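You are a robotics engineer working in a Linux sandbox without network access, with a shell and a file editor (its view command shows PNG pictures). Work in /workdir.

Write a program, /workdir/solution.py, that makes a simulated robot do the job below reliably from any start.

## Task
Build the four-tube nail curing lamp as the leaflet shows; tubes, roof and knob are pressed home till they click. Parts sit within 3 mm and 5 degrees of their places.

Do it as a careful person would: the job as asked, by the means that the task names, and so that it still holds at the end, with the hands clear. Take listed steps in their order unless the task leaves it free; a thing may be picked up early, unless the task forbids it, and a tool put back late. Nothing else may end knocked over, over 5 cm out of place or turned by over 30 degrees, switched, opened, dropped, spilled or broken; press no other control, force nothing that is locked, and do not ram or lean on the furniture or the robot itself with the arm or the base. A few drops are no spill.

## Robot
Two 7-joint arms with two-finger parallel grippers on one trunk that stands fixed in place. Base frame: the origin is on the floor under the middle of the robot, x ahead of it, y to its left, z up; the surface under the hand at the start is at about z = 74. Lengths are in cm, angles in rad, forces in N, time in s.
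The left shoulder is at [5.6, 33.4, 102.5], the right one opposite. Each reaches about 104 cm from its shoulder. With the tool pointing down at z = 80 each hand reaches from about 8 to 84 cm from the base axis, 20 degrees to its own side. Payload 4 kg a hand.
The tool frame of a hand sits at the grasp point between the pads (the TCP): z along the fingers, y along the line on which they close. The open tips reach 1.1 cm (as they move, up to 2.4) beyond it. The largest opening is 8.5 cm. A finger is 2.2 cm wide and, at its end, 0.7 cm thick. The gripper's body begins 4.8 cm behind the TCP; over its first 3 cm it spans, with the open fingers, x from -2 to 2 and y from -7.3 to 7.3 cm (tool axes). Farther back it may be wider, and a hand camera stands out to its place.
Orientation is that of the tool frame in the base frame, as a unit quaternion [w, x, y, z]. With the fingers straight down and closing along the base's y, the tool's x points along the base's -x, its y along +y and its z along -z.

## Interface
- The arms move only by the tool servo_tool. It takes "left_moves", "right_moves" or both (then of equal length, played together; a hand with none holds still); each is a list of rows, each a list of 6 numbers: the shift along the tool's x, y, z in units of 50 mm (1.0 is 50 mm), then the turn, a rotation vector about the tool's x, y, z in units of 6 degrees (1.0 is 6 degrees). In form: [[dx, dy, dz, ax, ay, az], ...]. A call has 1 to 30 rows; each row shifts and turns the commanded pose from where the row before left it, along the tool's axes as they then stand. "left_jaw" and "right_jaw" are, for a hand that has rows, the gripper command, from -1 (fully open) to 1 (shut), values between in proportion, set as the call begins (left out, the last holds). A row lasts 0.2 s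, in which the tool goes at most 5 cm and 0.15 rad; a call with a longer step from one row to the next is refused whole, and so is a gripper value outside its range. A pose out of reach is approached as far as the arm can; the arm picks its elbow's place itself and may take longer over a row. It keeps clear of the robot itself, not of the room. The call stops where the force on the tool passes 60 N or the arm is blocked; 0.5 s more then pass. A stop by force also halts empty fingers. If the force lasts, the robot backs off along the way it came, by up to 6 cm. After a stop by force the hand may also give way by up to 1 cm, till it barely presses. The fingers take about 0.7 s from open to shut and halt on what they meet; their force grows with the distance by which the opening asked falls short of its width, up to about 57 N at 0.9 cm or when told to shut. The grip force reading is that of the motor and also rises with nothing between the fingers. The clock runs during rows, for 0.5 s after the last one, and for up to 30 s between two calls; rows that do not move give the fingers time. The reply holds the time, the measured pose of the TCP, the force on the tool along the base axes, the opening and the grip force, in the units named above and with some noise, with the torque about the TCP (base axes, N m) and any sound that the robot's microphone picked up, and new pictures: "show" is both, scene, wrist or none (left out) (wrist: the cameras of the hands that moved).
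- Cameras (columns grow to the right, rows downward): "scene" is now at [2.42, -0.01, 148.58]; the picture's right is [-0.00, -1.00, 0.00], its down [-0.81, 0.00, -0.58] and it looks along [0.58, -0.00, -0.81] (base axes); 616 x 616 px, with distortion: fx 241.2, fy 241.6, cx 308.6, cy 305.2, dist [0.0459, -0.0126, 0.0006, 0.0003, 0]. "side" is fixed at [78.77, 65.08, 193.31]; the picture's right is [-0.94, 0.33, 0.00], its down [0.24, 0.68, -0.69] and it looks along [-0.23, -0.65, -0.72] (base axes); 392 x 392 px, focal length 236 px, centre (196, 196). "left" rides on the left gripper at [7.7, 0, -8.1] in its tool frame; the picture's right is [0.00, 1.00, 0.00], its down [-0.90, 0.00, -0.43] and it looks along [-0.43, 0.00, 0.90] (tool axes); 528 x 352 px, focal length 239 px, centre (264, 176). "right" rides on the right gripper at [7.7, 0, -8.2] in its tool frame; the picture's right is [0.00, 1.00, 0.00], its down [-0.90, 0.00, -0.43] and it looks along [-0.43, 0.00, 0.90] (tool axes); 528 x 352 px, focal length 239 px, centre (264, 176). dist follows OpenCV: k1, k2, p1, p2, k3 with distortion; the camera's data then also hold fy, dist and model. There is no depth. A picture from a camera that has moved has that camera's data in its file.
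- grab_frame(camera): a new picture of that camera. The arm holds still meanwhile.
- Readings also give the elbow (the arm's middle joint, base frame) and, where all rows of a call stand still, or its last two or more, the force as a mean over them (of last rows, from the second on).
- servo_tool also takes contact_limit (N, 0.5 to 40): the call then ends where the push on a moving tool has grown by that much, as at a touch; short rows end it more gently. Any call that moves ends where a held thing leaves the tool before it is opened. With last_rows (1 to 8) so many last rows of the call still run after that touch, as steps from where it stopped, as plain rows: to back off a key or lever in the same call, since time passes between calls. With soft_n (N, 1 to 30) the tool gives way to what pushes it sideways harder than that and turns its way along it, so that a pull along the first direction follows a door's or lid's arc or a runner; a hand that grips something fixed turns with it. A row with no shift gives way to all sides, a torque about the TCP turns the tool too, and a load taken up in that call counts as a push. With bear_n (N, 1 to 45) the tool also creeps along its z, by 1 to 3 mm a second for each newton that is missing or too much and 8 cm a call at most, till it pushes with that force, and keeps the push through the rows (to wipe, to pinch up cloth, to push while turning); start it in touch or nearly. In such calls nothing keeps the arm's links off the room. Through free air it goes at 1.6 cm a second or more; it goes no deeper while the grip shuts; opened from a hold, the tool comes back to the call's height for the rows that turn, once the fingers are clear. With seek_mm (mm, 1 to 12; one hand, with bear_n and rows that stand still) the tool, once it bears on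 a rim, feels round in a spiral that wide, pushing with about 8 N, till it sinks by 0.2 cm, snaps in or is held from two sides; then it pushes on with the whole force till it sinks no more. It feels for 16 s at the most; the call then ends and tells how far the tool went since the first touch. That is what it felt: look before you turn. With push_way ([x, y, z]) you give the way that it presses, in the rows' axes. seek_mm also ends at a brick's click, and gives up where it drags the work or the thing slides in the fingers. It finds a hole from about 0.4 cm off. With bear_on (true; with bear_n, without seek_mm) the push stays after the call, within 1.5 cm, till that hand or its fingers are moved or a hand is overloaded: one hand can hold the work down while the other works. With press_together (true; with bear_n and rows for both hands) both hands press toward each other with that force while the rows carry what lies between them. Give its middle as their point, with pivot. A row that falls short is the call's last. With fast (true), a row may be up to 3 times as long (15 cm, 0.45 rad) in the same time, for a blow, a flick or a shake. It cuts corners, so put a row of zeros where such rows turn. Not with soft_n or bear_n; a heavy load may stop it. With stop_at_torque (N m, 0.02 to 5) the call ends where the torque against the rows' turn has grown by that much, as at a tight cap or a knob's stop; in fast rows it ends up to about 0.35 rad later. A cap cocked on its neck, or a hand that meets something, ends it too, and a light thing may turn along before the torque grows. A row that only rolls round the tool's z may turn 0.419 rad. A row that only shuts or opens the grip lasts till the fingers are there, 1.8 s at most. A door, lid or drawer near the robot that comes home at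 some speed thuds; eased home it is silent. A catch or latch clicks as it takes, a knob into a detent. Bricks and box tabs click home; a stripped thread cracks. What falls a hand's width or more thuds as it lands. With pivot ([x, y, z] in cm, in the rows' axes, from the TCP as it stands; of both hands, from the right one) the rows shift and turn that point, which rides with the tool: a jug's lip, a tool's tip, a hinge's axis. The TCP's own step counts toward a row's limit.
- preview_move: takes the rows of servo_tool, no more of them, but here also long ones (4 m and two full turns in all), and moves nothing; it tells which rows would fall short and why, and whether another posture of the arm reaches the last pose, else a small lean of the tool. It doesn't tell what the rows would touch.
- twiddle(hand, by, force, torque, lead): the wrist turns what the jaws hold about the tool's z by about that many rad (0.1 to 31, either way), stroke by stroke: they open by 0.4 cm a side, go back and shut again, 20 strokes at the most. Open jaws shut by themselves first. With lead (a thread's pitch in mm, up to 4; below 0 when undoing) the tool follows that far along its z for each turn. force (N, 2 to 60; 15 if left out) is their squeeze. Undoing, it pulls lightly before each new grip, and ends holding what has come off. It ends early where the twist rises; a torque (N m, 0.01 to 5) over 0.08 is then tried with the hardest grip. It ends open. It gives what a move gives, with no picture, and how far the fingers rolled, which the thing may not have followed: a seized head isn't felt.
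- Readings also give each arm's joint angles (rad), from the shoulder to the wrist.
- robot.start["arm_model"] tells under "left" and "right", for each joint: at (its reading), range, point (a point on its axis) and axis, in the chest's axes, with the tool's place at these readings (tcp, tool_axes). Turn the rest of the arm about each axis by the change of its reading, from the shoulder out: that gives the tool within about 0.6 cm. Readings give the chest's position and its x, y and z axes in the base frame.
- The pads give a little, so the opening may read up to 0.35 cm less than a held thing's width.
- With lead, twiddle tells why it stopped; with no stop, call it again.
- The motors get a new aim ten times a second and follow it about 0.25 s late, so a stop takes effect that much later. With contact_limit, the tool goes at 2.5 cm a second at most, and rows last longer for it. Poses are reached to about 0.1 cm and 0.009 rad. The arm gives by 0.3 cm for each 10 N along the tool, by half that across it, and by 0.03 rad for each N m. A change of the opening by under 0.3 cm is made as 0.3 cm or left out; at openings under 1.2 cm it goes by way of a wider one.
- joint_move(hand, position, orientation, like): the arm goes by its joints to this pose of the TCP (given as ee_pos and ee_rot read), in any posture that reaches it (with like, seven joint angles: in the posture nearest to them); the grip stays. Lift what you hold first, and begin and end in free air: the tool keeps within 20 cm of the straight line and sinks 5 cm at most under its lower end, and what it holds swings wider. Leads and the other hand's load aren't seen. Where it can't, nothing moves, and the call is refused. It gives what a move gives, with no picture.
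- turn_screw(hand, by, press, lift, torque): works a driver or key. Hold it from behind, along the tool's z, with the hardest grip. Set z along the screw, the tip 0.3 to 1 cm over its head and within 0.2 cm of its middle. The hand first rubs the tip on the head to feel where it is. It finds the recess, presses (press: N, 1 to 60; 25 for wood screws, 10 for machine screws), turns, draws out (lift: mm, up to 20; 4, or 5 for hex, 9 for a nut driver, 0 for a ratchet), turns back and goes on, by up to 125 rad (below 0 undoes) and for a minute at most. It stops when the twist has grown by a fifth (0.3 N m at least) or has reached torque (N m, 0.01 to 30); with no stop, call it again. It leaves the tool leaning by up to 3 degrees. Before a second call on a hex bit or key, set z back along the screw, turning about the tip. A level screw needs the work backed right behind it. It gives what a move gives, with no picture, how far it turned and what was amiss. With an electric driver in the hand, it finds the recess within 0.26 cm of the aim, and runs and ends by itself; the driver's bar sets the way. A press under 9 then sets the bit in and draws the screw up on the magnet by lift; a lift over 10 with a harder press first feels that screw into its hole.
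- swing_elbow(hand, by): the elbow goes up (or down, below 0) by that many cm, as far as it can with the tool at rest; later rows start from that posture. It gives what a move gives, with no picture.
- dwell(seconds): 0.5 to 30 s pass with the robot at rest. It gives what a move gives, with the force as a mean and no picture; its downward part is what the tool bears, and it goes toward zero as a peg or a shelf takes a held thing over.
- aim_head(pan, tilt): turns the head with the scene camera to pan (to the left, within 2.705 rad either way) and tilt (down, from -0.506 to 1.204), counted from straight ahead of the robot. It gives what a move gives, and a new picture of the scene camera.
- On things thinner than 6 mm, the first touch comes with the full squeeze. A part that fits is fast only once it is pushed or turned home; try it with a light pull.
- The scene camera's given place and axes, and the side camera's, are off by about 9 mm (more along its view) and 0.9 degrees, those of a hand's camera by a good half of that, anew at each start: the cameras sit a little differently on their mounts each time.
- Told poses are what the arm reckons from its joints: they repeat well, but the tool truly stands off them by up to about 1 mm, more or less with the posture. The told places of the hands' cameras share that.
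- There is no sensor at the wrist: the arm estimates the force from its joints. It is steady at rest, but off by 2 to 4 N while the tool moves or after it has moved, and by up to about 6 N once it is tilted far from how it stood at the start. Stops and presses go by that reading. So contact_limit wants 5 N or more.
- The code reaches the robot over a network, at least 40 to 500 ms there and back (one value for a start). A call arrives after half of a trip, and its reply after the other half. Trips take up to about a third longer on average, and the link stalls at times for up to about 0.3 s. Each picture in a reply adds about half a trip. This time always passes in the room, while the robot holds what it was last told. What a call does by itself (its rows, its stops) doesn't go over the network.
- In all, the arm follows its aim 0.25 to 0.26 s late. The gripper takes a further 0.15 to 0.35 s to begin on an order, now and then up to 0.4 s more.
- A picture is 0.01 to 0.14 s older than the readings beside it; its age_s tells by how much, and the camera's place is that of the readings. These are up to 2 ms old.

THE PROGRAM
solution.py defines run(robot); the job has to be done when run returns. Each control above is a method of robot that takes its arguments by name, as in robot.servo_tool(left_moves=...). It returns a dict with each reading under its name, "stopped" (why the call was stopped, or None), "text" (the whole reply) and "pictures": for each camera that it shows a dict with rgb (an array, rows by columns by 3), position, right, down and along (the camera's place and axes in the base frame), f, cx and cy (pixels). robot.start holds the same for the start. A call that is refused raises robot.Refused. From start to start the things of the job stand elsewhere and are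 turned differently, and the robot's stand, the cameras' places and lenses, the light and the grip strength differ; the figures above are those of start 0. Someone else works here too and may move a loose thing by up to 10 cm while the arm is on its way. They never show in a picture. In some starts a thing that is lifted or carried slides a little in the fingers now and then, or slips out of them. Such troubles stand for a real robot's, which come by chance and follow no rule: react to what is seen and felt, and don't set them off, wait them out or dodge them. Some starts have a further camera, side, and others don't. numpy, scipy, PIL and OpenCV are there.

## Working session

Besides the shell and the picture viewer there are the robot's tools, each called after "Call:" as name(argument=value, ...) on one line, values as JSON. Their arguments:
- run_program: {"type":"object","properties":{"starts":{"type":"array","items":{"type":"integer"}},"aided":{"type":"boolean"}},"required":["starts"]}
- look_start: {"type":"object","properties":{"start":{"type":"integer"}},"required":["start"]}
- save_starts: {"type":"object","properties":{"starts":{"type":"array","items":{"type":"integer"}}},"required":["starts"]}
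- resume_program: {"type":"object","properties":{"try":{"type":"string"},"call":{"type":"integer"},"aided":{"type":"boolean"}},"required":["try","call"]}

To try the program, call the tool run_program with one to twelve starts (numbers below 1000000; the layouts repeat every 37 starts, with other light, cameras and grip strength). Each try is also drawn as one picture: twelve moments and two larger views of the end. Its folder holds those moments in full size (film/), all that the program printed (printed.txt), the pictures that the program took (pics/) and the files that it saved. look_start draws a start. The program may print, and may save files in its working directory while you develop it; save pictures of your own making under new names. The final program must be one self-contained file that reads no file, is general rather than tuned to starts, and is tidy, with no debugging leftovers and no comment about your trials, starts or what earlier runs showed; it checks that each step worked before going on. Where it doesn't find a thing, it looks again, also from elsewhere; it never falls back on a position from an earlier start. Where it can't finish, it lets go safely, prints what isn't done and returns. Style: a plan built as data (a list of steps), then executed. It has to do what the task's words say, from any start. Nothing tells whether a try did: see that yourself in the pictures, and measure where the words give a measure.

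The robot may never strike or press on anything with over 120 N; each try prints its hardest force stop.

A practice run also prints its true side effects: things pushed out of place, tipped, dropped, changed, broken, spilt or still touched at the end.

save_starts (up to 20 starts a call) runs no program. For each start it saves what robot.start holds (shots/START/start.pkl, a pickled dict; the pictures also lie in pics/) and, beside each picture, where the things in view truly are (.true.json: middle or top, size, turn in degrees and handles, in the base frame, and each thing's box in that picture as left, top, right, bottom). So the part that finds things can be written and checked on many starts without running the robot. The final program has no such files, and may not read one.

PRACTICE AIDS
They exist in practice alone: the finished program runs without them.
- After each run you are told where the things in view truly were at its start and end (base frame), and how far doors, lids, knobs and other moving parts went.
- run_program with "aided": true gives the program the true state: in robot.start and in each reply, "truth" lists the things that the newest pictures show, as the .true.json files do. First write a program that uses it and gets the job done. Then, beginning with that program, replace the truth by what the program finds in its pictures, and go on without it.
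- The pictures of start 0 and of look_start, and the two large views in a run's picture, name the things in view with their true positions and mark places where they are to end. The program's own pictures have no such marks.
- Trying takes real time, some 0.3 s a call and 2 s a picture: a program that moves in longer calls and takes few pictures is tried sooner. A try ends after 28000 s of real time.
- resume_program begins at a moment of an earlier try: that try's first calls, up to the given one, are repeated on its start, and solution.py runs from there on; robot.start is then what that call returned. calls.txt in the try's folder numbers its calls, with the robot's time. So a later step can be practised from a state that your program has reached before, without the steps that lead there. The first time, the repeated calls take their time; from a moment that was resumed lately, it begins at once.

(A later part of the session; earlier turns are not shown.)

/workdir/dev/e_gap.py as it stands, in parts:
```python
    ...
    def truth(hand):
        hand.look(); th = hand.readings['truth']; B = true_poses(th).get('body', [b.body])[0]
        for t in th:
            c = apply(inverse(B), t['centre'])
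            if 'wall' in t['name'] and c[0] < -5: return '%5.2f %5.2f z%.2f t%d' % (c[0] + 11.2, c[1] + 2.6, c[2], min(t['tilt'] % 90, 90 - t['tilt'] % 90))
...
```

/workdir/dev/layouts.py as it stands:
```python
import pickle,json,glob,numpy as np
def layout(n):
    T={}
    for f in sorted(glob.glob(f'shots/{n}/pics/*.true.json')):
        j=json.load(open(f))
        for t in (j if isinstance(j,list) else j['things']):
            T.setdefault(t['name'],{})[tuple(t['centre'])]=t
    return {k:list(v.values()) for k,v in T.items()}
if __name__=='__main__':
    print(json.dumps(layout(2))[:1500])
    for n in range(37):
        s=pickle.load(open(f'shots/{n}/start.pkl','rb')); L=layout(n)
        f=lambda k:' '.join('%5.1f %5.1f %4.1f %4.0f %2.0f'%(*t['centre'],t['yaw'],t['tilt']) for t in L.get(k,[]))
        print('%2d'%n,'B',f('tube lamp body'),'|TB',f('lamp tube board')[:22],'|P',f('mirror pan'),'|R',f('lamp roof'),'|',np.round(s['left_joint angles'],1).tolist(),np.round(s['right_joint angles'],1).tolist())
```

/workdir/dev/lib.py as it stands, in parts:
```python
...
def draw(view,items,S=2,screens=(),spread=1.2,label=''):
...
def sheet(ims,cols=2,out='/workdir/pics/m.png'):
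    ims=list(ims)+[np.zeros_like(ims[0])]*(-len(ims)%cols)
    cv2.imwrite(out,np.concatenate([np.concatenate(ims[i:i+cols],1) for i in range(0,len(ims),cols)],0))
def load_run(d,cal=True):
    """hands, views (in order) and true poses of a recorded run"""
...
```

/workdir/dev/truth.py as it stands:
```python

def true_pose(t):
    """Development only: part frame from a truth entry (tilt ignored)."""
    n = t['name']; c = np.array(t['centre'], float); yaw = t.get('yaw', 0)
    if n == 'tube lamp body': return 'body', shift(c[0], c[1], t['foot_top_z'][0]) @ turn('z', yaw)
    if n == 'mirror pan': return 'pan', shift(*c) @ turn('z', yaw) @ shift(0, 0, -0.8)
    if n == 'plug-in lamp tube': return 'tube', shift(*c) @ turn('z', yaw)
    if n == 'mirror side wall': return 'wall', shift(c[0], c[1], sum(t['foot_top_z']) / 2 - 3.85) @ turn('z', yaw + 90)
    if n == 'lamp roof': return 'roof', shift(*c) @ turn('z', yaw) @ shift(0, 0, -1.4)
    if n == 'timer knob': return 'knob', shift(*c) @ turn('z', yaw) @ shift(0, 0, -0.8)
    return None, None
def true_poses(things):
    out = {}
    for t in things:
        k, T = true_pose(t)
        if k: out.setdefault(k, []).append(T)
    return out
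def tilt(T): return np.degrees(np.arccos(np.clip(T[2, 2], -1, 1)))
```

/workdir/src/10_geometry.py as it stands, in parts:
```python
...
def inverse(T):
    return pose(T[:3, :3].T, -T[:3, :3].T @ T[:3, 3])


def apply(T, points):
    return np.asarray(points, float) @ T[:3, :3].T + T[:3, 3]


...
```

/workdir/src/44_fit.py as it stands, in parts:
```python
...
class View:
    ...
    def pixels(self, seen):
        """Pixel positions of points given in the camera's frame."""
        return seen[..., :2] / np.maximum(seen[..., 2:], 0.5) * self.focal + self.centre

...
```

Call:
run_program(starts=[194,195,196,198,200,201], aided=true)

```text
start 194: the program ran to its end; ended at 907 s after 411 calls; force stops 0; side effects: none; picture: runs/038_start194/film.png
truly, at the start (base frame, cm): tube lamp body middle [50.0, -3.0, 79.1], turned -90.0 degrees; mirror pan middle [37.9, -38.4, 76.0], turned 89.0 degrees; mirror side wall middle [61.0, 31.0, 78.6], turned -90.0 degrees; mirror side wall middle [66.0, 31.0, 78.6], turned -90.0 degrees; plug-in lamp tube middle [48.7, 37.0, 75.8], turned -90.0 degrees; plug-in lamp tube middle [48.7, 31.5, 75.8], turned -90.0 degrees; plug-in lamp tube middle [48.7, 26.0, 75.8], turned -90.0 degrees; plug-in lamp tube middle [48.7, 20.5, 75.8], turned -90.0 degrees; lamp roof middle [68.9, -35.9, 75.8], turned -5.0 degrees; timer knob middle [63.5, 17.5, 75.6], turned -90.0 degrees; lamp tube board middle [53.5, 26.5, 75.2], turned -90.0 degrees; lamp cover board middle [52.6, -34.1, 74.7], turned -93.0 degrees
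truly, at the end (base frame, cm): tube lamp body middle [49.9, -3.1, 79.1], turned -92.0 degrees; mirror pan middle [48.2, -3.0, 75.9], turned -92.0 degrees; mirror side wall middle [46.9, -14.3, 78.9], turned 178.0 degrees; mirror side wall middle [47.7, 8.2, 78.9], turned 178.0 degrees; plug-in lamp tube middle [48.6, 5.0, 79.2], turned -92.0 degrees; plug-in lamp tube middle [48.0, -11.2, 79.2], turned -92.0 degrees; plug-in lamp tube middle [48.4, -0.4, 81.2], turned -92.0 degrees; plug-in lamp tube middle [48.2, -5.8, 81.2], turned -92.0 degrees; lamp roof middle [47.8, -3.1, 83.4], turned 88.0 degrees; lamp cover board middle [52.6, -34.1, 74.7], turned -93.0 degrees; purple towel middle [53.4, -61.7, 76.2], its own corners [[53.4, -54.2, 74.3], [41.9, -63.8, 74.9], [63.4, -68.3, 74.3], [50.9, -54.5, 79.7]], 29% lying open; lamp tube board middle [53.5, 26.5, 75.2], turned -90.0 degrees
check the walls under the roof: a wall had tipped
The lamp is built.

start 195: the program ran to its end; ended at 856 s after 395 calls; force stops 0; side effects: none; picture: runs/038_start195/film.png
truly, at the start (base frame, cm): tube lamp body middle [60.0, -8.0, 79.1], turned -90.0 degrees; mirror pan middle [50.6, -37.3, 76.3], turned -115.0 degrees; mirror side wall middle [71.0, 26.0, 78.6], turned -90.0 degrees; mirror side wall middle [76.0, 26.0, 78.6], turned -90.0 degrees; plug-in lamp tube middle [58.7, 32.0, 75.8], turned -90.0 degrees; plug-in lamp tube middle [58.7, 26.5, 75.8], turned -90.0 degrees; plug-in lamp tube middle [58.7, 21.0, 75.8], turned -90.0 degrees; plug-in lamp tube middle [58.7, 15.5, 75.8], turned -90.0 degrees; lamp roof middle [69.8, -36.4, 76.2], turned -92.0 degrees; timer knob middle [73.5, 12.5, 75.6], turned -90.0 degrees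; lamp tube board middle [63.5, 21.5, 75.2], turned -90.0 degrees; lamp cover board middle [62.6, -36.1, 74.7], turned -92.0 degrees
truly, at the end (base frame, cm): tube lamp body middle [60.7, -8.6, 79.1], turned -91.0 degrees; mirror pan middle [59.0, -8.6, 75.9], turned -91.0 degrees; mirror side wall middle [58.4, 2.6, 78.9], turned 179.0 degrees; mirror side wall middle [57.9, -19.7, 78.9], turned -1.0 degrees; plug-in lamp tube middle [59.3, -0.5, 79.2], turned -91.0 degrees; plug-in lamp tube middle [59.0, -16.7, 79.2], turned -91.0 degrees; plug-in lamp tube middle [59.2, -5.9, 81.2], turned -91.0 degrees; plug-in lamp tube middle [59.1, -11.3, 81.2], turned -91.0 degrees; lamp roof middle [58.6, -8.6, 83.4], turned -91.0 degrees; timer knob middle [68.4, -15.8, 84.0], turned -106.0 degrees; lamp cover board middle [62.6, -36.1, 74.7], turned -92.0 degrees; purple towel middle [63.4, -66.7, 76.2], its own corners [[63.4, -59.2, 74.3], [51.9, -68.8, 74.9], [73.4, -73.3, 74.3], [60.9, -59.5, 79.7]], 29% lying open
The lamp is built.

start 196: the program ran to its end; ended at 805 s after 395 calls; force stops 0; side effects: none; picture: runs/038_start196/film.png
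truly, at the start (base frame, cm): tube lamp body middle [55.0, 7.0, 79.1], turned -90.0 degrees; mirror pan middle [49.1, -24.1, 76.3], turned -86.0 degrees; mirror side wall middle [66.0, 41.0, 78.6], turned -90.0 degrees; mirror side wall middle [71.0, 41.0, 78.6], turned -90.0 degrees; plug-in lamp tube middle [53.7, 47.0, 75.8], turned -90.0 degrees; plug-in lamp tube middle [53.7, 41.5, 75.8], turned -90.0 degrees; plug-in lamp tube middle [53.7, 36.0, 75.8], turned -90.0 degrees; plug-in lamp tube middle [53.7, 30.5, 75.8], turned -90.0 degrees; lamp roof middle [63.7, -23.1, 76.2], turned -86.0 degrees; timer knob middle [68.5, 27.5, 75.6], turned -90.0 degrees; lamp tube board middle [58.5, 36.5, 75.2], turned -90.0 degrees; lamp cover board middle [56.5, -23.6, 74.7], turned -86.0 degrees
truly, at the end (base frame, cm): tube lamp body middle [54.7, 7.0, 79.1], turned -91.0 degrees; mirror pan middle [53.0, 7.0, 75.9], turned -91.0 degrees; mirror side wall middle [52.2, 18.2, 78.9], turned 179.0 degrees; mirror side wall middle [51.9, -4.1, 78.9], turned 179.0 degrees; plug-in lamp tube middle [53.3, 15.1, 79.2], turned -91.0 degrees; plug-in lamp tube middle [53.0, -1.1, 79.2], turned -91.0 degrees; plug-in lamp tube middle [53.2, 9.7, 81.2], turned -91.0 degrees; plug-in lamp tube middle [53.1, 4.3, 81.2], turned -91.0 degrees; lamp roof middle [52.6, 7.0, 83.4], turned -91.0 degrees; timer knob middle [62.4, -0.1, 84.0], turned -105.0 degrees; purple towel middle [58.4, -51.7, 76.2], its own corners [[58.4, -44.2, 74.3], [46.9, -53.8, 74.9], [68.4, -58.3, 74.3], [55.9, -44.5, 79.7]], 29% lying open; lamp tube board middle [58.5, 36.5, 75.2], turned -90.0 degrees; lamp cover board middle [56.5, -23.6, 74.7], turned -86.0 degrees
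The lamp is built.

start 198: the program ran to its end; ended at 1014 s after 478 calls; force stops 0; side effects: none; picture: runs/038_start198/film.png
truly, at the start (base frame, cm): tube lamp body middle [60.0, -8.0, 79.1], turned -90.0 degrees; mirror pan middle [56.5, -37.7, 76.3], turned -92.0 degrees; mirror side wall middle [71.0, 26.0, 78.6], turned -90.0 degrees; mirror side wall middle [76.0, 26.0, 78.6], turned -90.0 degrees; plug-in lamp tube middle [58.7, 32.0, 75.8], turned -90.0 degrees; plug-in lamp tube middle [58.7, 26.5, 75.8], turned -90.0 degrees; plug-in lamp tube middle [58.7, 21.0, 75.8], turned -90.0 degrees; plug-in lamp tube middle [58.7, 15.5, 75.8], turned -90.0 degrees; lamp roof middle [71.1, -38.2, 76.2], turned -92.0 degrees; timer knob middle [73.5, 12.5, 75.6], turned -90.0 degrees; lamp tube board middle [63.5, 21.5, 75.2], turned -90.0 degrees; lamp cover board middle [63.9, -37.9, 74.7], turned -92.0 degrees
truly, at the end (base frame, cm): tube lamp body middle [60.0, -8.5, 79.1], turned -90.0 degrees; mirror pan middle [58.3, -8.5, 75.9], turned -90.0 degrees; mirror side wall middle [57.5, 2.7, 78.9], turned 179.0 degrees; mirror side wall middle [57.2, -19.7, 78.9], turned 0.0 degrees; plug-in lamp tube middle [58.5, -0.4, 79.2], turned -90.0 degrees; plug-in lamp tube middle [58.3, -16.6, 79.2], turned -90.0 degrees; plug-in lamp tube middle [58.4, -5.8, 81.2], turned -90.0 degrees; plug-in lamp tube middle [58.4, -11.2, 81.2], turned -90.0 degrees; lamp roof middle [57.9, -8.5, 83.4], turned -90.0 degrees; timer knob middle [73.5, 12.5, 75.6], turned -90.0 degrees; lamp cover board middle [63.9, -37.9, 74.7], turned -92.0 degrees; purple towel middle [63.4, -66.7, 76.2], its own corners [[63.4, -59.2, 74.3],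 [51.9, -68.8, 74.9], [73.4, -73.3, 74.3], [60.9, -59.5, 79.7]], 29% lying open
press on the timer knob: it is not where it was seen
press on the timer knob: it is not where it was seen
press on the timer knob: it is not where it was seen
press on the timer knob: it is not where it was seen
press on the timer knob: it is not where it was seen
press on the timer knob: it is not where it was seen
press on the timer knob: it is not where it was seen
press on the timer knob: it is not where it was seen
press on the timer knob: it is not where it was seen
Not done: press on the timer knob; check the walls under the roof

start 200: the program ran to its end; ended at 934 s after 398 calls; force stops 0; side effects: none; picture: runs/038_start200/film.png
truly, at the start (base frame, cm): tube lamp body middle [50.0, -3.0, 79.1], turned -90.0 degrees; mirror pan middle [40.6, -31.8, 76.3], turned 102.0 degrees; mirror side wall middle [61.5, 30.1, 78.6], turned -90.0 degrees; mirror side wall middle [66.5, 30.2, 78.6], turned -90.0 degrees; plug-in lamp tube middle [49.2, 36.0, 75.8], turned -90.0 degrees; plug-in lamp tube middle [49.2, 30.5, 75.8], turned -90.0 degrees; plug-in lamp tube middle [49.3, 25.0, 75.8], turned -90.0 degrees; plug-in lamp tube middle [49.3, 19.5, 75.8], turned -90.0 degrees; lamp roof middle [64.0, -40.3, 75.8], turned 173.0 degrees; timer knob middle [64.1, 16.6, 75.6], turned -90.0 degrees; lamp tube board middle [54.0, 25.5, 75.2], turned -90.0 degrees; lamp cover board middle [52.5, -32.7, 74.7], turned -92.0 degrees
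truly, at the end (base frame, cm): tube lamp body middle [50.2, -3.3, 79.1], turned -92.0 degrees; mirror pan middle [48.5, -3.2, 75.9], turned -92.0 degrees; mirror side wall middle [47.2, -14.3, 78.9], turned 178.0 degrees; mirror side wall middle [48.0, 8.0, 78.9], turned 178.0 degrees; plug-in lamp tube middle [48.9, 4.9, 79.2], turned -92.0 degrees; plug-in lamp tube middle [48.4, -11.3, 79.2], turned -92.0 degrees; plug-in lamp tube middle [48.7, -0.5, 81.2], turned -92.0 degrees; plug-in lamp tube middle [48.5, -5.9, 81.2], turned -92.0 degrees; lamp roof middle [48.1, -3.2, 83.4], turned -92.0 degrees; timer knob middle [57.8, -10.5, 84.0], turned -106.0 degrees; lamp cover board middle [52.5, -32.7, 74.7], turned -92.0 degrees; purple towel middle [53.4, -61.7, 76.2], its own corners [[53.4, -54.2, 74.3], [41.9, -63.8, 74.9], [63.4, -68.3, 74.3], [50.9, -54.5, 79.7]], 29% lying open; lamp tube board middle [54.0, 25.5, 75.2], turned -90.0 degrees
The lamp is built.

start 201: the program ran to its end; ended at 1019 s after 435 calls; force stops 0; side effects: none; picture: runs/038_start201/film.png
truly, at the start (base frame, cm): tube lamp body middle [50.0, 7.0, 79.1], turned -90.0 degrees; mirror pan middle [43.9, -23.2, 76.3], turned -84.0 degrees; mirror side wall middle [61.0, 41.0, 78.6], turned -90.0 degrees; mirror side wall middle [66.0, 41.0, 78.6], turned -90.0 degrees; plug-in lamp tube middle [48.7, 47.0, 75.8], turned -90.0 degrees; plug-in lamp tube middle [48.7, 41.5, 75.8], turned -90.0 degrees; plug-in lamp tube middle [48.7, 36.0, 75.8], turned -90.0 degrees; plug-in lamp tube middle [48.7, 30.5, 75.8], turned -90.0 degrees; lamp roof middle [58.4, -21.6, 76.2], turned -84.0 degrees; timer knob middle [63.5, 27.5, 75.6], turned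 -90.0 degrees; lamp tube board middle [53.5, 36.5, 75.2], turned -90.0 degrees; lamp cover board middle [51.3, -22.4, 74.7], turned -84.0 degrees
truly, at the end (base frame, cm): tube lamp body middle [49.9, 6.9, 79.1], turned -91.0 degrees; mirror pan middle [48.2, 6.9, 75.9], turned -92.0 degrees; mirror side wall middle [47.6, 18.1, 78.9], turned 179.0 degrees; mirror side wall middle [47.0, -4.3, 78.9], turned 179.0 degrees; plug-in lamp tube middle [48.5, 15.0, 79.2], turned -91.0 degrees; plug-in lamp tube middle [48.1, -1.2, 79.2], turned -91.0 degrees; plug-in lamp tube middle [48.4, 9.6, 81.2], turned -91.0 degrees; plug-in lamp tube middle [48.3, 4.2, 81.2], turned -91.0 degrees; lamp roof middle [47.8, 6.9, 83.4], turned -92.0 degrees; timer knob middle [57.5, -0.3, 84.0], turned -121.0 degrees; purple towel middle [53.4, -51.7, 76.2], its own corners [[53.4, -44.2, 74.3], [41.9, -53.8, 74.9], [63.4, -58.3, 74.3], [50.9, -44.5, 79.7]], 29% lying open; lamp tube board middle [53.5, 36.5, 75.2], turned -90.0 degrees; lamp cover board middle [51.3, -22.4, 74.7], turned -84.0 degrees
lay in the mirror pan: the right hand did not get there (stopped in row 5 (right hand): the force on the tool changed by as much as was asked; the commanded pose now lies on the row's line, as far along as the tool got)
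lay in the mirror pan: it slipped out of the fingers
The lamp is built.
```

```bash
cd /workdir && python dev/score.py 038; grep -n "knob" runs/038_start198/out.txt | head -20; head -30 runs/038_start201/out.txt
```

```text
038_start194 905s body moved 0.1/2 | p0.04 t0.06 t0.09 t0.07 t0.08 w0.02 w0.10 r0.07 k0.03 lean 0,0 | offers 4 pokes 3 clicks 20,28,28,20,28
      396 871.3 TROUBLE a wall had tipped 
      stop 379 stopped in row 3 (left hand): it sank and bears again, or is held from two sides; the commanded pose is now th
038_start195 854s body moved 0.9/1 | p0.03 t0.03 t0.03 t0.03 t0.03 w0.11 w0.05 r0.04 k0.10 lean 0,0 | offers 4 pokes 3 clicks 28,20,28,36
      stop 370 stopped in row 3 (left hand): it sank and bears again, or is held from two sides; the commanded pose is now th
038_start196 804s body moved 0.3/1 | p0.03 t0.03 t0.03 t0.03 t0.03 w0.11 w0.05 r0.04 k0.08 lean 0,0 | offers 4 pokes 3 clicks 20,20,20,20,28,28
      stop 371 stopped in row 3 (left hand): it sank and bears again, or is held from two sides; the commanded pose is now th
038_start198 1014s body moved 0.5/0 | p0.00 t0.05 t0.15 t0.05 t0.05 w0.10 w0.20 r0.00 k29.79[-28.00   5.75  -8.40] lean 0,0 | offers 4 pokes 3 clicks 20,20,28,20,36
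      358 668.1 TROUBLE it is not where it was seen 
      372 708.8 TROUBLE it is not where it was seen 
      386 746.7 TROUBLE it is not where it was seen 
      400 792.7 TROUBLE it is not where it was seen 
      414 835.9 TROUBLE it is not where it was seen 
      428 877.7 TROUBLE it is not where it was seen 
      444 925.8 TROUBLE it is not where it was seen 
      458 966.2 TROUBLE it is not where it was seen 
      472 1005.2 TROUBLE it is not where it was seen 
038_start200 932s body moved 0.4/2 | p0.04 t0.06 t0.05 t0.07 t0.07 w0.02 w0.10 r0.03 k0.12 lean 0,0 | offers 4 pokes 3 clicks 28,28,28,20
      stop 375 stopped in row 3 (left hand): it sank and bears again, or is held from two sides; the commanded pose is now th
038_start201 1017s body moved 0.1/1 | p0.03 t0.03 t0.11 t0.03 t0.03 w0.11 w0.12 r0.04 k0.07 lean 0,0 | offers 4 pokes 3 clicks 20,20,28,20,28,20
       25  85.1 TROUBLE the right hand did not get there (stopped in row 5 (right hand): the force on the tool changed by as much as was asked; the commande
       44 130.8 TROUBLE it slipped out of the fingers 
      stop 412 stopped in row 3 (left hand): it sank and bears again, or is held from two sides; the commanded pose is now th
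173:351 652.0 ===== press on the timer knob 
174:358 668.1 recognise knob sup 0.42 n46 ERR [-0.04  0.08 -0.06] 90.0 tilt 0.0/0
176:372 708.8 recognise knob sup 0.42 n45 ERR [ 0.23  0.02 -0.06] 90.0 tilt 0.0/0
178:386 746.7 recognise knob sup 0.42 n46 ERR [-0.06  0.11 -0.06] 90.0 tilt 0.0/0
180:400 792.7 recognise knob sup 0.45 n45 ERR [ 0.14  0.30 -0.06] 90.0 tilt 0.0/0
182:414 835.9 recognise knob sup 0.46 n45 ERR [ 0.22  0.31 -0.06] 90.0 tilt 0.0/0
184:428 877.7 recognise knob sup 0.45 n45 ERR [ 0.23  0.73 -0.06] 90.0 tilt 0.0/0
186:442 923.5 recognise knob sup 0.51 n45 ERR [ 0.18  0.33 -0.06] 90.0 tilt 0.0/0
187:444 925.8 recognise knob sup 0.50 n46 ERR [ 0.01 -0.01 -0.06] 90.0 tilt 0.0/0
189:458 966.2 recognise knob sup 0.38 n45 ERR [-0.06  0.08 -0.06] 90.0 tilt 0.0/0
191:472 1005.2 recognise knob sup 0.49 n45 ERR [ 0.22  0.79 -0.06] 90.0 tilt 0.0/0
 22  78.6 recognise pan sup 0.88 n153 ERR [-0.05  0.04 -0.04] 0.2 tilt 0.3/0
 24  81.9 recognise pan sup 0.84 n85 ERR [-1.05  0.13 -0.37] 0.2 tilt 2.9/0
 24  81.9 part pan [ 43.89 -22.14  75.23] h-83.8 t2.1 ERR [-1.05  0.10 -0.27] 0.2 tilt 2.1/0
 25  85.1 TROUBLE the right hand did not get there (stopped in row 5 (right hand): the force on the tool changed by as much as was asked; the commanded pose now lies on the row's line, as far along as the tool got) 
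 38 118.7 recognise pan sup 0.88 n152 ERR [-0.00  0.08 -0.13] 0.3 tilt 1.1/0
 40 122.6 recognise pan sup 0.85 n83 ERR [-0.75  0.13 -0.42] 0.3 tilt 3.3/0
 40 122.6 part pan [ 43.92 -22.42  75.21] h-83.7 t2.3 ERR [-0.78  0.10 -0.29] 0.3 tilt 2.3/0
 44 130.8 TROUBLE it slipped out of the fingers 
 57 165.3 recognise pan sup 0.84 n151 ERR [ 0.09 -0.01 -0.03] -0.3 tilt 0.4/0
 59 169.0 recognise pan sup 0.83 n87 ERR [-0.90  0.10 -0.38] -0.3 tilt 2.9/0
 59 169.0 part pan [ 43.73 -22.35  75.41] h-83.3 t0.9 ERR [-0.76  0.02 -0.09] -0.3 tilt 0.9/0
 71 195.3   kept body sup 0.85 n340 ERR [-0.03  0.01 -0.01] 0.1
 71 195.3   shifted body sup 0.87 n340 ERR [-0.02  0.04 -0.02] 0.0
 71 195.3   kept pan sup 0.56 n235 ERR [-0.77  0.01 -0.01] -0.2 tilt 0.8/0
 71 195.3   slid pan sup 0.80 n231 [-0.83  0.01 -0.15][ 0.14  0.06  0.04] ERR [ 0.08 -0.02  0.05] -0.2 tilt 0.1/0
 71 195.3   relate body sup 0.93 n393 ERR [-0.06  0.03 -0.00] -0.0
 71 195.3   relate pan sup 0.82 n226 [-0.00 -0.00  0.03][-0.12  0.19  0.00] ERR [ 0.08 -0.02  0.08] -0.2 tilt 0.2/0
 75 203.4   kept pan sup 0.82 n212 ERR [ 0.08 -0.01  0.05] -0.2 tilt 0.1/0
 75 203.4   slid pan sup 0.86 n213 [ 0.04  0.00  0.04][-0.16 -0.42  0.01] ERR [ 0.06 -0.00  0.03] -0.2 tilt 0.2/0
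 75 203.4   relate body sup 0.94 n323 ERR [-0.03  0.02  0.01] -0.0
 75 203.4   relate pan sup 0.87 n212 [-0.01  0.00  0.01][ 0.03 -0.13  0.09] ERR [ 0.08 -0.01  0.06] -0.1 tilt 0.1/0
 77 208.0 pan down [ 0.01 -0.60  0.01] [ 1.50  1.10  1.70] 
 79 210.9 pan in [ 0.06 -0.06  0.09] [ 1.50  1.50 -2.80] 
 86 222.2   kept body sup 0.89 n645 ERR [-0.02  0.01 -0.03] -0.0
 86 222.2   shifted body sup 0.88 n646 ERR [-0.02  0.01 -0.03] -0.1
 86 222.2   relate body sup 0.91 n649 ERR [-0.03  0.00 -0.02] -0.1
 86 222.2   relate pan sup 0.85 n400 [-0.00 -0.00  0.00][ 0.00  0.03 -0.03] ERR [-0.02 -0.02 -0.05] -0.4 tilt 0.5/0
 86 222.2 inspect pan sup 0.85 n400 [ 0.01 -0.02 -0.03][-0.07 -0.51 -0.38] ERR [-0.02 -0.02 -0.05] -0.4 tilt 0.5/0
 86 222.2 ===== plug in the lower left tube 
 91 239.8 recognise tube sup 0.86 n87 ERR [ 0.04 -0.06  0.01] 0.1 tilt 0.0/0
```

```bash
cd /workdir && cat src/44_fit.py src/46_find.py dev/lib.py; ls runs/038_start198/pics | tail -60 | tr '\n' ' '
```

```text
# ---------------------------------------------------------------- fitting outlines to pictures

def sampled(image, pixels):
    return cv2.remap(image, pixels.astype(np.float32), None, cv2.INTER_LINEAR, borderMode=cv2.BORDER_REPLICATE)


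class View:
    """A picture from a hand's camera, with the tool pose at which it was taken."""

    def __init__(self, hand, picture, tool, gap):
        self.hand, self.tool, self.gap = hand, tool, gap
        self.raw = picture["rgb"]
        self.screens = [(tool, finger_boxes(gap)), (hand.other.tool, gripper_boxes(hand.other.gap))]
        self.focal = picture["f"]
        self.centre = np.array([picture["cx"], picture["cy"]]) - 0.5

    @property
    def camera(self):
        return self.tool @ self.hand.mount

    def pixels(self, seen):
        """Pixel positions of points given in the camera's frame."""
        return seen[..., :2] / np.maximum(seen[..., 2:], 0.5) * self.focal + self.centre

    def inside(self, pixels, margin=3):
        return np.all((pixels > margin) & (pixels < np.array(self.raw.shape[1::-1]) - 1 - margin), axis=-1)

    def colours(self, pixels):
        """White-balanced colours at a two-dimensional array of pixel positions."""
        return sampled(self.exact, pixels) * self.hand.balance

    @cached_property
    def exact(self):
        return self.raw.astype(np.float32)

    @cached_property
    def classes(self):
        return colour_classes(self)

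    def from_above(self, points):
        """The colour classes at a grid of points in the room."""
        seen = apply(inverse(self.camera), points)
        pixels = self.pixels(seen).astype(np.float32)
        layers = [cv2.remap(layer, pixels, None, cv2.INTER_LINEAR) for layer in self.classes]
        return np.array(layers) * (seen[..., 2] > 1)


def cue_levels(rgb):
    """For each cue, a level that is higher on the thing than round it."""
    r, g, b = np.moveaxis(np.log(rgb + 12), -1, 0)
    return np.stack([0 * r, -g, np.minimum(r - g, 2 * (b - g) + 0.2), np.minimum(b - g, 4 * (r - g) + 0.2), r - b])


def hidden(eye, points, boxes):
    """Which points are screened from the eye by any of the boxes."""
    if not len(boxes):
        return np.zeros(len(points), bool)
    ray = points - eye
    ray[np.abs(ray) < 1e-9] = 1e-9
    a, b = (boxes[:, 0, None] + 0.02 - eye) / ray, (boxes[:, 1, None] - 0.02 - eye) / ray
    enter, leave = np.minimum(a, b).max(axis=-1), np.maximum(a, b).min(axis=-1)
    return ((enter < leave) & (leave > 0) & (enter < 1 - 0.12 / np.linalg.norm(ray, axis=-1))).any(axis=0)


def visible_outline(shape, T, view, screens):
    """The edge points that a view should show: position, tangent, outward way, cue, sample number."""
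    eye = apply(inverse(T), view.camera[:3, 3])
    sight = unit(eye - shape.point)
    facing = np.stack([np.sum(shape.normal * sight, axis=1), np.sum(shape.other * sight, axis=1)])
    is_rod = ~shape.normal.any(axis=1)
    crease = (facing.min(axis=0) > 0.02) & np.any(shape.normal != shape.other, axis=1)
    across = unit(np.cross(shape.tangent, sight))
    across *= np.where(np.sum(across * shape.outward, axis=1) < 0, -1, 1)[:, None]
    bulge = np.where(crease[:, None], unit(shape.outward), across)
    point = shape.point + shape.radius[:, None] * (bulge - shape.normal - shape.other)
    keep = np.flatnonzero(is_rod | (facing.max(axis=0) > 0.02))
    keep = keep[view.inside(view.pixels(apply(inverse(view.camera) @ T, point[keep])))]
    keep = keep[~hidden(eye, (shape.point + shape.radius[:, None] * across * is_rod[:, None])[keep], shape.boxes)]
    for frame, boxes in screens:
        keep = keep[~hidden(apply(inverse(frame) @ T, eye), apply(inverse(frame) @ T, point[keep]), boxes)]
    return point[keep], shape.tangent[keep], across[keep], np.where(crease, ANY, shape.cue)[keep], keep


def seek_edges(view, to_camera, outline, spread):
    """Look across each edge point for the edge: offsets in pixels, weights, and the offsets' derivatives."""
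    point, tangent, across, cue, _ = outline
    seen = apply(to_camera, point)
    pixel = view.pixels(seen)
    along = unit(view.pixels(apply(to_camera, point + 0.05 * tangent)) - pixel)
    normal = along[:, ::-1] * (1, -1)
    normal *= np.sign(np.sum(normal * (view.pixels(apply(to_camera, point + 0.05 * across)) - pixel), axis=1))[:, None]
    steps = np.arange(-np.ceil(2.2 * spread) - 3, np.ceil(2.2 * spread) + 3.1)
    line = pixel[:, None] + steps[:, None] * normal[:, None]
    profile = sum(view.colours(line + side * along[:, None]) for side in (-1.2, 0, 1.2)) / 3
    slope = np.linalg.norm(profile[:, 2:] - profile[:, :-2], axis=-1) / 3.5
    before, strength, after = slope[:, :-2], slope[:, 1:-1], slope[:, 2:]
    level = cue_levels(profile)[cue, np.arange(len(cue))]
    fits = (cue[:, None] == ANY) | (level[:, :-4] + level[:, 1:-3] - level[:, 3:-1] - level[:, 4:] > 0.04)
    peak = (strength >= before) & (strength > after) & (strength > 1.8) & fits
    offset = steps[2:-2] + 0.5 * (after - before) / np.maximum(2 * strength - before - after, 1e-3)
    weight = peak * strength / (strength + 6)
    pick = np.arange(len(cue)), np.argmax(weight * np.exp(-0.5 * (steps[2:-2] / spread) ** 2), axis=1)
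    gradient = np.c_[normal, -np.sum(normal * seen[:, :2], axis=1) / seen[:, 2]] * view.focal / seen[:, 2:]
    by_camera = -np.c_[gradient, np.cross(seen, gradient)]
    gradient = gradient @ to_camera[:3, :3]
    return np.where(peak[pick], offset[pick], 99), weight[pick], np.c_[gradient, np.cross(point, gradient)], by_camera


def leeway(*values):
    """Standard deviations of a pose: three in cm, then three in degrees."""
    return np.r_[values[:3], np.radians(values[3:])] + 1e-6


@dataclass
class Fit:
    pose: np.ndarray
    support: float  # share of the expected edge points that were found
    count: int


PIXEL_NOISE = 1.2  # generous, as the errors along one edge go together


def edge_equations(shape, T, view, screens, spread):
    """Weighted edge offsets of one view with their derivatives by the thing's and the camera's pose."""
    if shape is not SHAPES["fingers"]:
        screens = [*screens, *view.screens]
    outline = visible_outline(shape, T, view, screens)
    if not len(outline[0]):
        return np.zeros(0), np.zeros((0, 6)), np.zeros((0, 6)), np.zeros(0)
    offset, weight, by_thing, by_camera = seek_edges(view, inverse(view.camera) @ T, outline, spread)
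    root = np.sqrt(weight / (1 + (offset / (0.6 * spread)) ** 2) ** 2) / PIXEL_NOISE
    found = np.minimum(2.5 * weight, 1) * np.exp(-0.5 * (offset / 0.9) ** 2)
    return offset * root, by_thing * root[:, None], by_camera * root[:, None], found


def narrowing(spread):
    return np.r_[np.geomspace(spread, 1.2, 7), 1.2, 1.2]


@dataclass
class Target:
    """A thing to be fitted. `sigma` ties it to the guess, along the axes of `pivot` (a frame that rides on it)."""
    shape: Shape
    guess: np.ndarray
    sigma: np.ndarray
    screens: list = ()
    pivot: np.ndarray = field(default_factory=pose)


def carried_over(pivot):
    """The matrix that turns a small motion of a frame into one of the thing on which it rides."""
    R, t = pivot[:3, :3], pivot[:3, 3]
    return np.block([[R, np.cross(t, R.T).T], [np.zeros((3, 3)), R]])


def fit_together(targets, views, spread, adrift=None):
    """Refine poses until the things' edges lie on those in the pictures. The view `adrift` may shift a little."""
    guesses = [target.guess @ target.pivot for target in targets] + [(adrift or views[0]).camera]
    sigma = np.concatenate([target.sigma for target in targets] + [leeway(0.12, 0.12, 0.12, 0.2, 0.2, 0.2)])
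    frames = guesses
    for spread in narrowing(spread):
        normal = np.diag(sigma ** -2)
        pull = -normal @ np.concatenate([difference(A, B) for A, B in zip(guesses, frames)])
        found = [[] for _ in targets]
        for (index, target), view in itertools.product(enumerate(targets), views):
            offset, by_thing, by_camera, hits = edge_equations(
                target.shape, frames[index] @ inverse(target.pivot), view, target.screens, spread)
            J = np.zeros((len(offset), len(sigma)))
            J[:, 6 * index:6 * index + 6] = by_thing @ carried_over(target.pivot)
            J[:, -6:] = by_camera * (view is adrift)
            normal, pull = normal + J.T @ J, pull + J.T @ offset
            found[index].extend(hits)
        frames = [T @ nudge(step) for T, step in zip(frames, np.linalg.solve(normal, pull).reshape(-1, 6))]
        if adrift:
            adrift.tool = frames[-1] @ inverse(adrift.hand.mount)
    return [Fit(T @ inverse(target.pivot), sum(hits) / max(len(hits), 12), len(hits))
            for T, target, hits in zip(frames, targets, found)]


def fit(target, views, spread=5.0, starts=()):
    """Fit one thing; where its edges match poorly, start afresh from poses round the guess."""
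    best, = fit_together([target], views, spread)
    for start in starts:
        if best.support > 0.82:
            break
        guess = target.guess @ target.pivot @ start @ inverse(target.pivot)
        other, = fit_together([replace(target, guess=guess)], views, spread)
        if other.support > best.support + 0.04:
            best = other
    return best


def around(*steps):
    return [shift(x * step, y * step, 0) for step in steps for x, y in ((1, 0), (-1, 0), (0, 1), (0, -1))]


# ---------------------------------------------------------------- finding things by their colours

CELL = 0.25
WHITE, PLAIN, ROSE, VIOLET, BRASS, GREEN, BUSY = range(7)


def ramp(value, low, high):
    return np.clip((value - low) / (high - low), 0, 1)


def colour_classes(view):
    """For each pixel, how well it fits each of the colours; a last channel says that it is not hidden."""
    r, g, b = np.moveaxis(np.log(cv2.GaussianBlur(view.exact, (0, 0), 0.7) * view.hand.balance + 12), -1, 0)
    light = np.minimum(np.minimum(r, g), b)
    plain = ramp(np.hypot(r - g, b - g), 0.13, 0.05)
    classes = np.stack([ramp(light - np.percentile(light, 97), -0.4, -0.1) * (0.5 + 0.5 * plain), plain,
                        ramp(r - g, 0.04, 0.13) * ramp(b - g, -0.13, -0.04) * ramp(r - b, -0.04, 0.03),
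                        ramp(b - g, 0.15, 0.3) * ramp(r - g, -0.08, 0.02),
                        ramp(r - b, 0.35, 0.8), ramp(g - r, 0.03, 0.09),
                        ramp(np.hypot(*np.gradient(cv2.GaussianBlur(b, (0, 0), 1))), 0.015, 0.06), np.ones_like(r)])
    free = np.ones(r.shape, np.uint8)
    for box in finger_boxes(view.gap):
        corners = apply(inverse(view.hand.mount), list(itertools.product(*box.T)))
        cv2.fillConvexPoly(free, cv2.convexHull(view.pixels(corners).astype(np.int32)), 0)
    return (classes * free).astype(np.float32)


def area(x, y, z, colour, weight):
    """A mark: points on a level rectangle, which should (or with a weight below 0 should not) show a colour."""
    axes = [np.linspace(a, b, 1 + int(np.ceil(np.sqrt(1.5 * (b - a))))) for a, b in (x, y)]
    points = np.array(list(itertools.product(*axes)))
    return [(points, z, colour, weight / len(points))]


def border(x, y, z, colour, weight):
    return [mark for xs, ys in (((x[0], x[0]), y), ((x[1], x[1]), y), (x, (y[0], y[0])), (x, (y[1], y[1])))
            for mark in area(xs, ys, z, colour, weight / 4)]


MARKS = {
    "body": area((-11.6, 11.6), (5.6, 9.9), 9.2, WHITE, 0.6) + area((-9, 9), (-10, -9), 1.1, WHITE, 0.2)
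            + area((-9, 9), (-9, -1), 1.1, WHITE, 0.2) + area((-11, 11), (-11.5, -11.5), 1.1, WHITE, -0.3)
            + area((-13.2, -13.2), (-10, 0), 1.1, WHITE, -0.15) + area((13.2, 13.2), (-10, 0), 1.1, WHITE, -0.15)
            + border((-13, 13), (4.2, 11.3), 9.2, WHITE, -0.3),
    "pan": area((-9, 9), (-6.5, -6.5), 1.2, ROSE, 0.6) + area((-8.5, 8.5), (-3, 5.8), 0, PLAIN, 0.4)
           + border((-10.6, 10.6), (-8.3, 7.8), 0, PLAIN, -0.25) + border((-8.5, 8.5), (-9, -3.5), 1.2, ROSE, -0.6),
    "tube": area((-1.1, 1.1), (4.3, 6.1), 1, VIOLET, 0.6) + border((-2.7, 2.7), (2.2, 8.8), 1, VIOLET, -0.6)
            + area((-0.7, -0.7), (-7, 2), 0.6, PLAIN, 0.2) + area((0.7, 0.7), (-7, 2), 0.6, PLAIN, 0.2),
    "wall": area((0, 0), (-6.8, 6.8), 7.6, ROSE, 1) + border((-1.4, 1.4), (-8.2, 8.2), 7.6, ROSE, -1.2),
    "roof": border((-11.2, 11.2), (-6.2, 6.2), 1.2, ROSE, 0.6) + border((-6, 6), (-3.5, 3.5), 1.2, ROSE, 0.4)
            + border((-12.8, 12.8), (-7.9, 7.9), 1.2, ROSE, -0.6),
    "knob": area((-0.7, 0.7), (-0.7, 0.7), 0.8, BRASS, 1) + area((-0.8, 0.8), (-0.8, 0.8), 0.8, BUSY, 0.6)
            + border((-2.3, 2.3), (-2.3, 2.3), 0.8, BRASS, -1) + border((-2.3, 2.3), (-2.3, 2.3), 0.8, BUSY, -0.8),
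}
HEADINGS = {"body": range(0, 360, 4), "pan": range(0, 360, 3), "tube": range(0, 360, 5),
            "wall": range(0, 180, 3), "roof": range(0, 180, 4), "knob": (0,)}


def candidates(kind, views, level, centre, reach, count):
    """The most promising upright poses within reach of a centre, with their scores."""
    margin = int(18 / CELL)
    xs, ys = (np.arange(c - r - margin * CELL, c + r + margin * CELL, CELL) for c, r in zip(centre, reach))
    ground = np.stack([*np.meshgrid(xs, ys, indexing="ij"), np.full((len(xs), len(ys)), level)], axis=-1)
    maps = {}
    for z in {mark[1] for mark in MARKS[kind]}:
        total = sum(view.from_above(ground + z * UP) for view in views)
        maps[z] = total / np.maximum(total[-1], 1)
    size = np.array([len(xs), len(ys)]) - 2 * margin
    best, best_heading = np.full(size, -np.inf, np.float32), np.zeros(size)
    for angle in HEADINGS[kind]:
        score = np.zeros(size, np.float32)
        for points, z, colour, weight in MARKS[kind]:
            for i, j in np.round(points @ turn("z", angle)[:2, :2].T / CELL).astype(int) + margin:
                score += np.float32(weight) * maps[z][colour, i:i + size[0], j:j + size[1]]
        best_heading[score > best] = angle
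        best = np.maximum(best, score)
    found = []
    for _ in range(count):
        i, j = np.unravel_index(np.argmax(best), size)
        if best[i, j] > 0.2:
            found.append((best[i, j], shift(xs[i + margin], ys[j + margin], level) @ turn("z", best_heading[i, j])))
        cv2.circle(best, (int(j), int(i)), int(2 / CELL), 0, -1)
    return found


def table_outline(views, level):
    """The convex outline of the green table top."""
    ground = np.stack([*np.mgrid[0:130, -90:90], np.full((130, 180), level)], axis=-1)
    total = sum(view.from_above(ground) for view in views)
    green = (total[GREEN] > 0.5 * np.maximum(total[-1], 1)).astype(np.uint8)
    _, labels, stats, _ = cv2.connectedComponentsWithStats(cv2.erode(green, np.ones((2, 2))))
    large = np.flatnonzero(stats[1:, cv2.CC_STAT_AREA] > 60) + 1
    points = ground[np.isin(labels, large)] if len(large) else ground.reshape(-1, 3)
    return cv2.convexHull(points[:, :2].astype(np.float32))
import sys,glob,pickle,json,time,os; sys.path.insert(0,'/workdir/dev')
exec(''.join(open(f).read() for f in sorted(glob.glob('/workdir/src/*.py'))+['/workdir/dev/truth.py']))
from layouts import layout
np.set_printoptions(precision=2,suppress=True,linewidth=170,sign=' ',floatmode='fixed')
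def trace(*a): pass
def told_camera(p): return pose(Rotation.from_matrix(np.array([p['right'],p['down'],p['along']]).T).as_matrix(),p['position'])
class FakeHand:
    def __init__(s,name): s.name=name; s.balance=np.ones(3,np.float32); s.load=None
def draw(view,items,S=2,screens=(),spread=1.2,label=''):
    im=cv2.resize(view.raw[...,::-1].copy(),None,fx=S,fy=S,interpolation=cv2.INTER_CUBIC)
    for k,T,*sc in items:
        sh=SHAPES[k] if isinstance(k,str) else k
        o=visible_outline(sh,T,view,list(sc[0] if sc else screens)+(view.screens if sh is not SHAPES['fingers'] else []))
        if not len(o[0]): continue
        off,w,_,_=seek_edges(view,inverse(view.camera)@T,o,spread)
        for p,d in zip(view.pixels(apply(inverse(view.camera)@T,o[0])),off):
            cv2.circle(im,tuple((((p+.5)*S-.5)*16).astype(int)),int(9*S),(0,200,0) if abs(d)<.6 else (0,200,255) if abs(d)<1.3 else (0,0,255),-1,cv2.LINE_AA,4)
    cv2.putText(im,'/'.join(getattr(view,'name','').replace('/pics','').split('/')[-2:])+' '+label,(3,14),0,.5,(255,0,0),1)
    return im
def sheet(ims,cols=2,out='/workdir/pics/m.png'):
    ims=list(ims)+[np.zeros_like(ims[0])]*(-len(ims)%cols)
    cv2.imwrite(out,np.concatenate([np.concatenate(ims[i:i+cols],1) for i in range(0,len(ims),cols)],0))
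def load_run(d,cal=True):
    """hands, views (in order) and true poses of a recorded run"""
    log=pickle.load(open(d+'/log.pkl','rb')); st=log[0][2]; H={s:FakeHand(s) for s in('left','right')}; V=[]
    H['left'].other,H['right'].other=H['right'],H['left']
    tool=lambda r,s:pose(Rotation.from_quat(np.roll(r[s+'_ee_rot'],-1)).as_matrix(),r[s+'_ee_pos'])
    files={s:[f for f in sorted(glob.glob(f'{d}/pics/*_{s}.png')) if '/000_' not in f] for s in H}
    for s in H:
        if s in st['pictures']: H[s].told_mount=H[s].mount=inverse(tool(st,s))@told_camera(st['pictures'][s])
    i=0
    for n,kw,r in log[1:]:
        i+=n!='note' and 'refused' not in r
        if n=='note' and kw[0]=='cal':
            for s in H: H[s].mount,H[s].balance=kw[1][s]
            cal=False
        for s,p in r.get('pictures',{}).items():
            if s not in files: continue
            if 'left_ee_rot' not in r: files[s].pop(0); continue
            for q in H: H[q].tool,H[q].gap=tool(r,q),r[q+'_finger_gap']
            f=files[s].pop(0); v=View(H[s],dict(p,rgb=cv2.imread(f)[...,::-1].copy()),tool(r,s),r[s+'_finger_gap']); v.name=f; v.call=i; v.things=r.get('truth',[]); v.truth=true_poses(v.things); V.append(v)
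    n=int(d.split('start')[-1].strip('/').split('_')[0]); W=true_poses([t for v in layout(n%37).values() for t in v])
    if cal and len(V)>=8:
        for h in H.values():
            own=[v for v in V[:8] if v.hand is h]; calibrate_on_fingers(h,own[0]); balance_white(h,own[0]); calibrate_on_body(h,own[2:],W['body'][0])
    return H,V,W
def err(kind,T,W):
    best=None
    for U in W[kind]:
        for a in ({'wall':(0,180),'roof':(0,180)}.get(kind,(0,))):
            d=difference(U@turn('z',a),T); d[3:]=np.degrees(d[3:])
            if kind=='knob': d[5]=0
            c=np.linalg.norm(d[:3])+abs(d[5])*.1
            if best is None or c<best[0]: best=(c,d)
    return best[1]
def near(W,kind,p): return min(W[kind],key=lambda T:np.linalg.norm(T[:3,3]-p))
451_left.json 451_left.png 455_right.json 455_right.png 457_right.json 457_right.png 459_left.json 459_left.png 461_left.json 461_left.png 466_left.json 466_left.png 470_right.json 470_right.png 472_right.json 472_right.png 474_left.json 474_left.png 476_left.json 476_left.png 480_left.json 480_left.png 485_right.json 485_right.png 487_right.json 487_right.png 489_left.json 489_left.png 491_left.json 491_left.png 495_left.json 495_left.png 498_left.json 498_left.png 502_right.json 502_right.png 504_right.json 504_right.png 506_left.json 506_left.png 508_left.json 508_left.png 512_left.json 512_left.png 517_right.json 517_right.png 519_right.json 519_right.png 521_left.json 521_left.png 523_left.json 523_left.png 527_left.json 527_left.png 531_scene.json 531_scene.png 532_left.json 532_left.png 533_right.json 533_right.png 
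```

```bash
cd /workdir && cat > /tmp/v.py <<'EOF'
exec(open('/workdir/dev/lib.py').read())
H,V,W=load_run('/workdir/runs/038_start198')
ims=[]
for v in V:
    if v.call in (358,442,444):
        T=v.truth['knob'][0]
        im=draw(v,[('knob',T)],S=6); raw=cv2.resize(v.raw[...,::-1].copy(),None,fx=6,fy=6,interpolation=cv2.INTER_CUBIC)
        p=(v.pixels(apply(inverse(v.camera)@T,(0,0,0.8)))*6).astype(int)
        c=lambda a:a[max(p[1]-150,0):max(p[1]-150,0)+300,p[0]-150:p[0]+150]
        ims+= [np.concatenate([c(im),c(raw),cv2.resize(v.raw[...,::-1],(450,300))],1)]
        print(v.name,v.hand.balance)
sheet(ims,1)
H,V,W=load_run('/workdir/runs/038_start201')
ims=[draw(v,[('pan',v.truth['pan'][0])]) for v in V if v.call in (22,24)]
sheet(ims,1,'/workdir/pics/m2.png')
EOF
python /tmp/v.py
```

```text
/workdir/runs/038_start198/pics/406_left.png [ 1.02  1.00  0.98]
/workdir/runs/038_start198/pics/495_left.png [ 1.02  1.00  0.98]
/workdir/runs/038_start198/pics/498_left.png [ 1.02  1.00  0.98]
```

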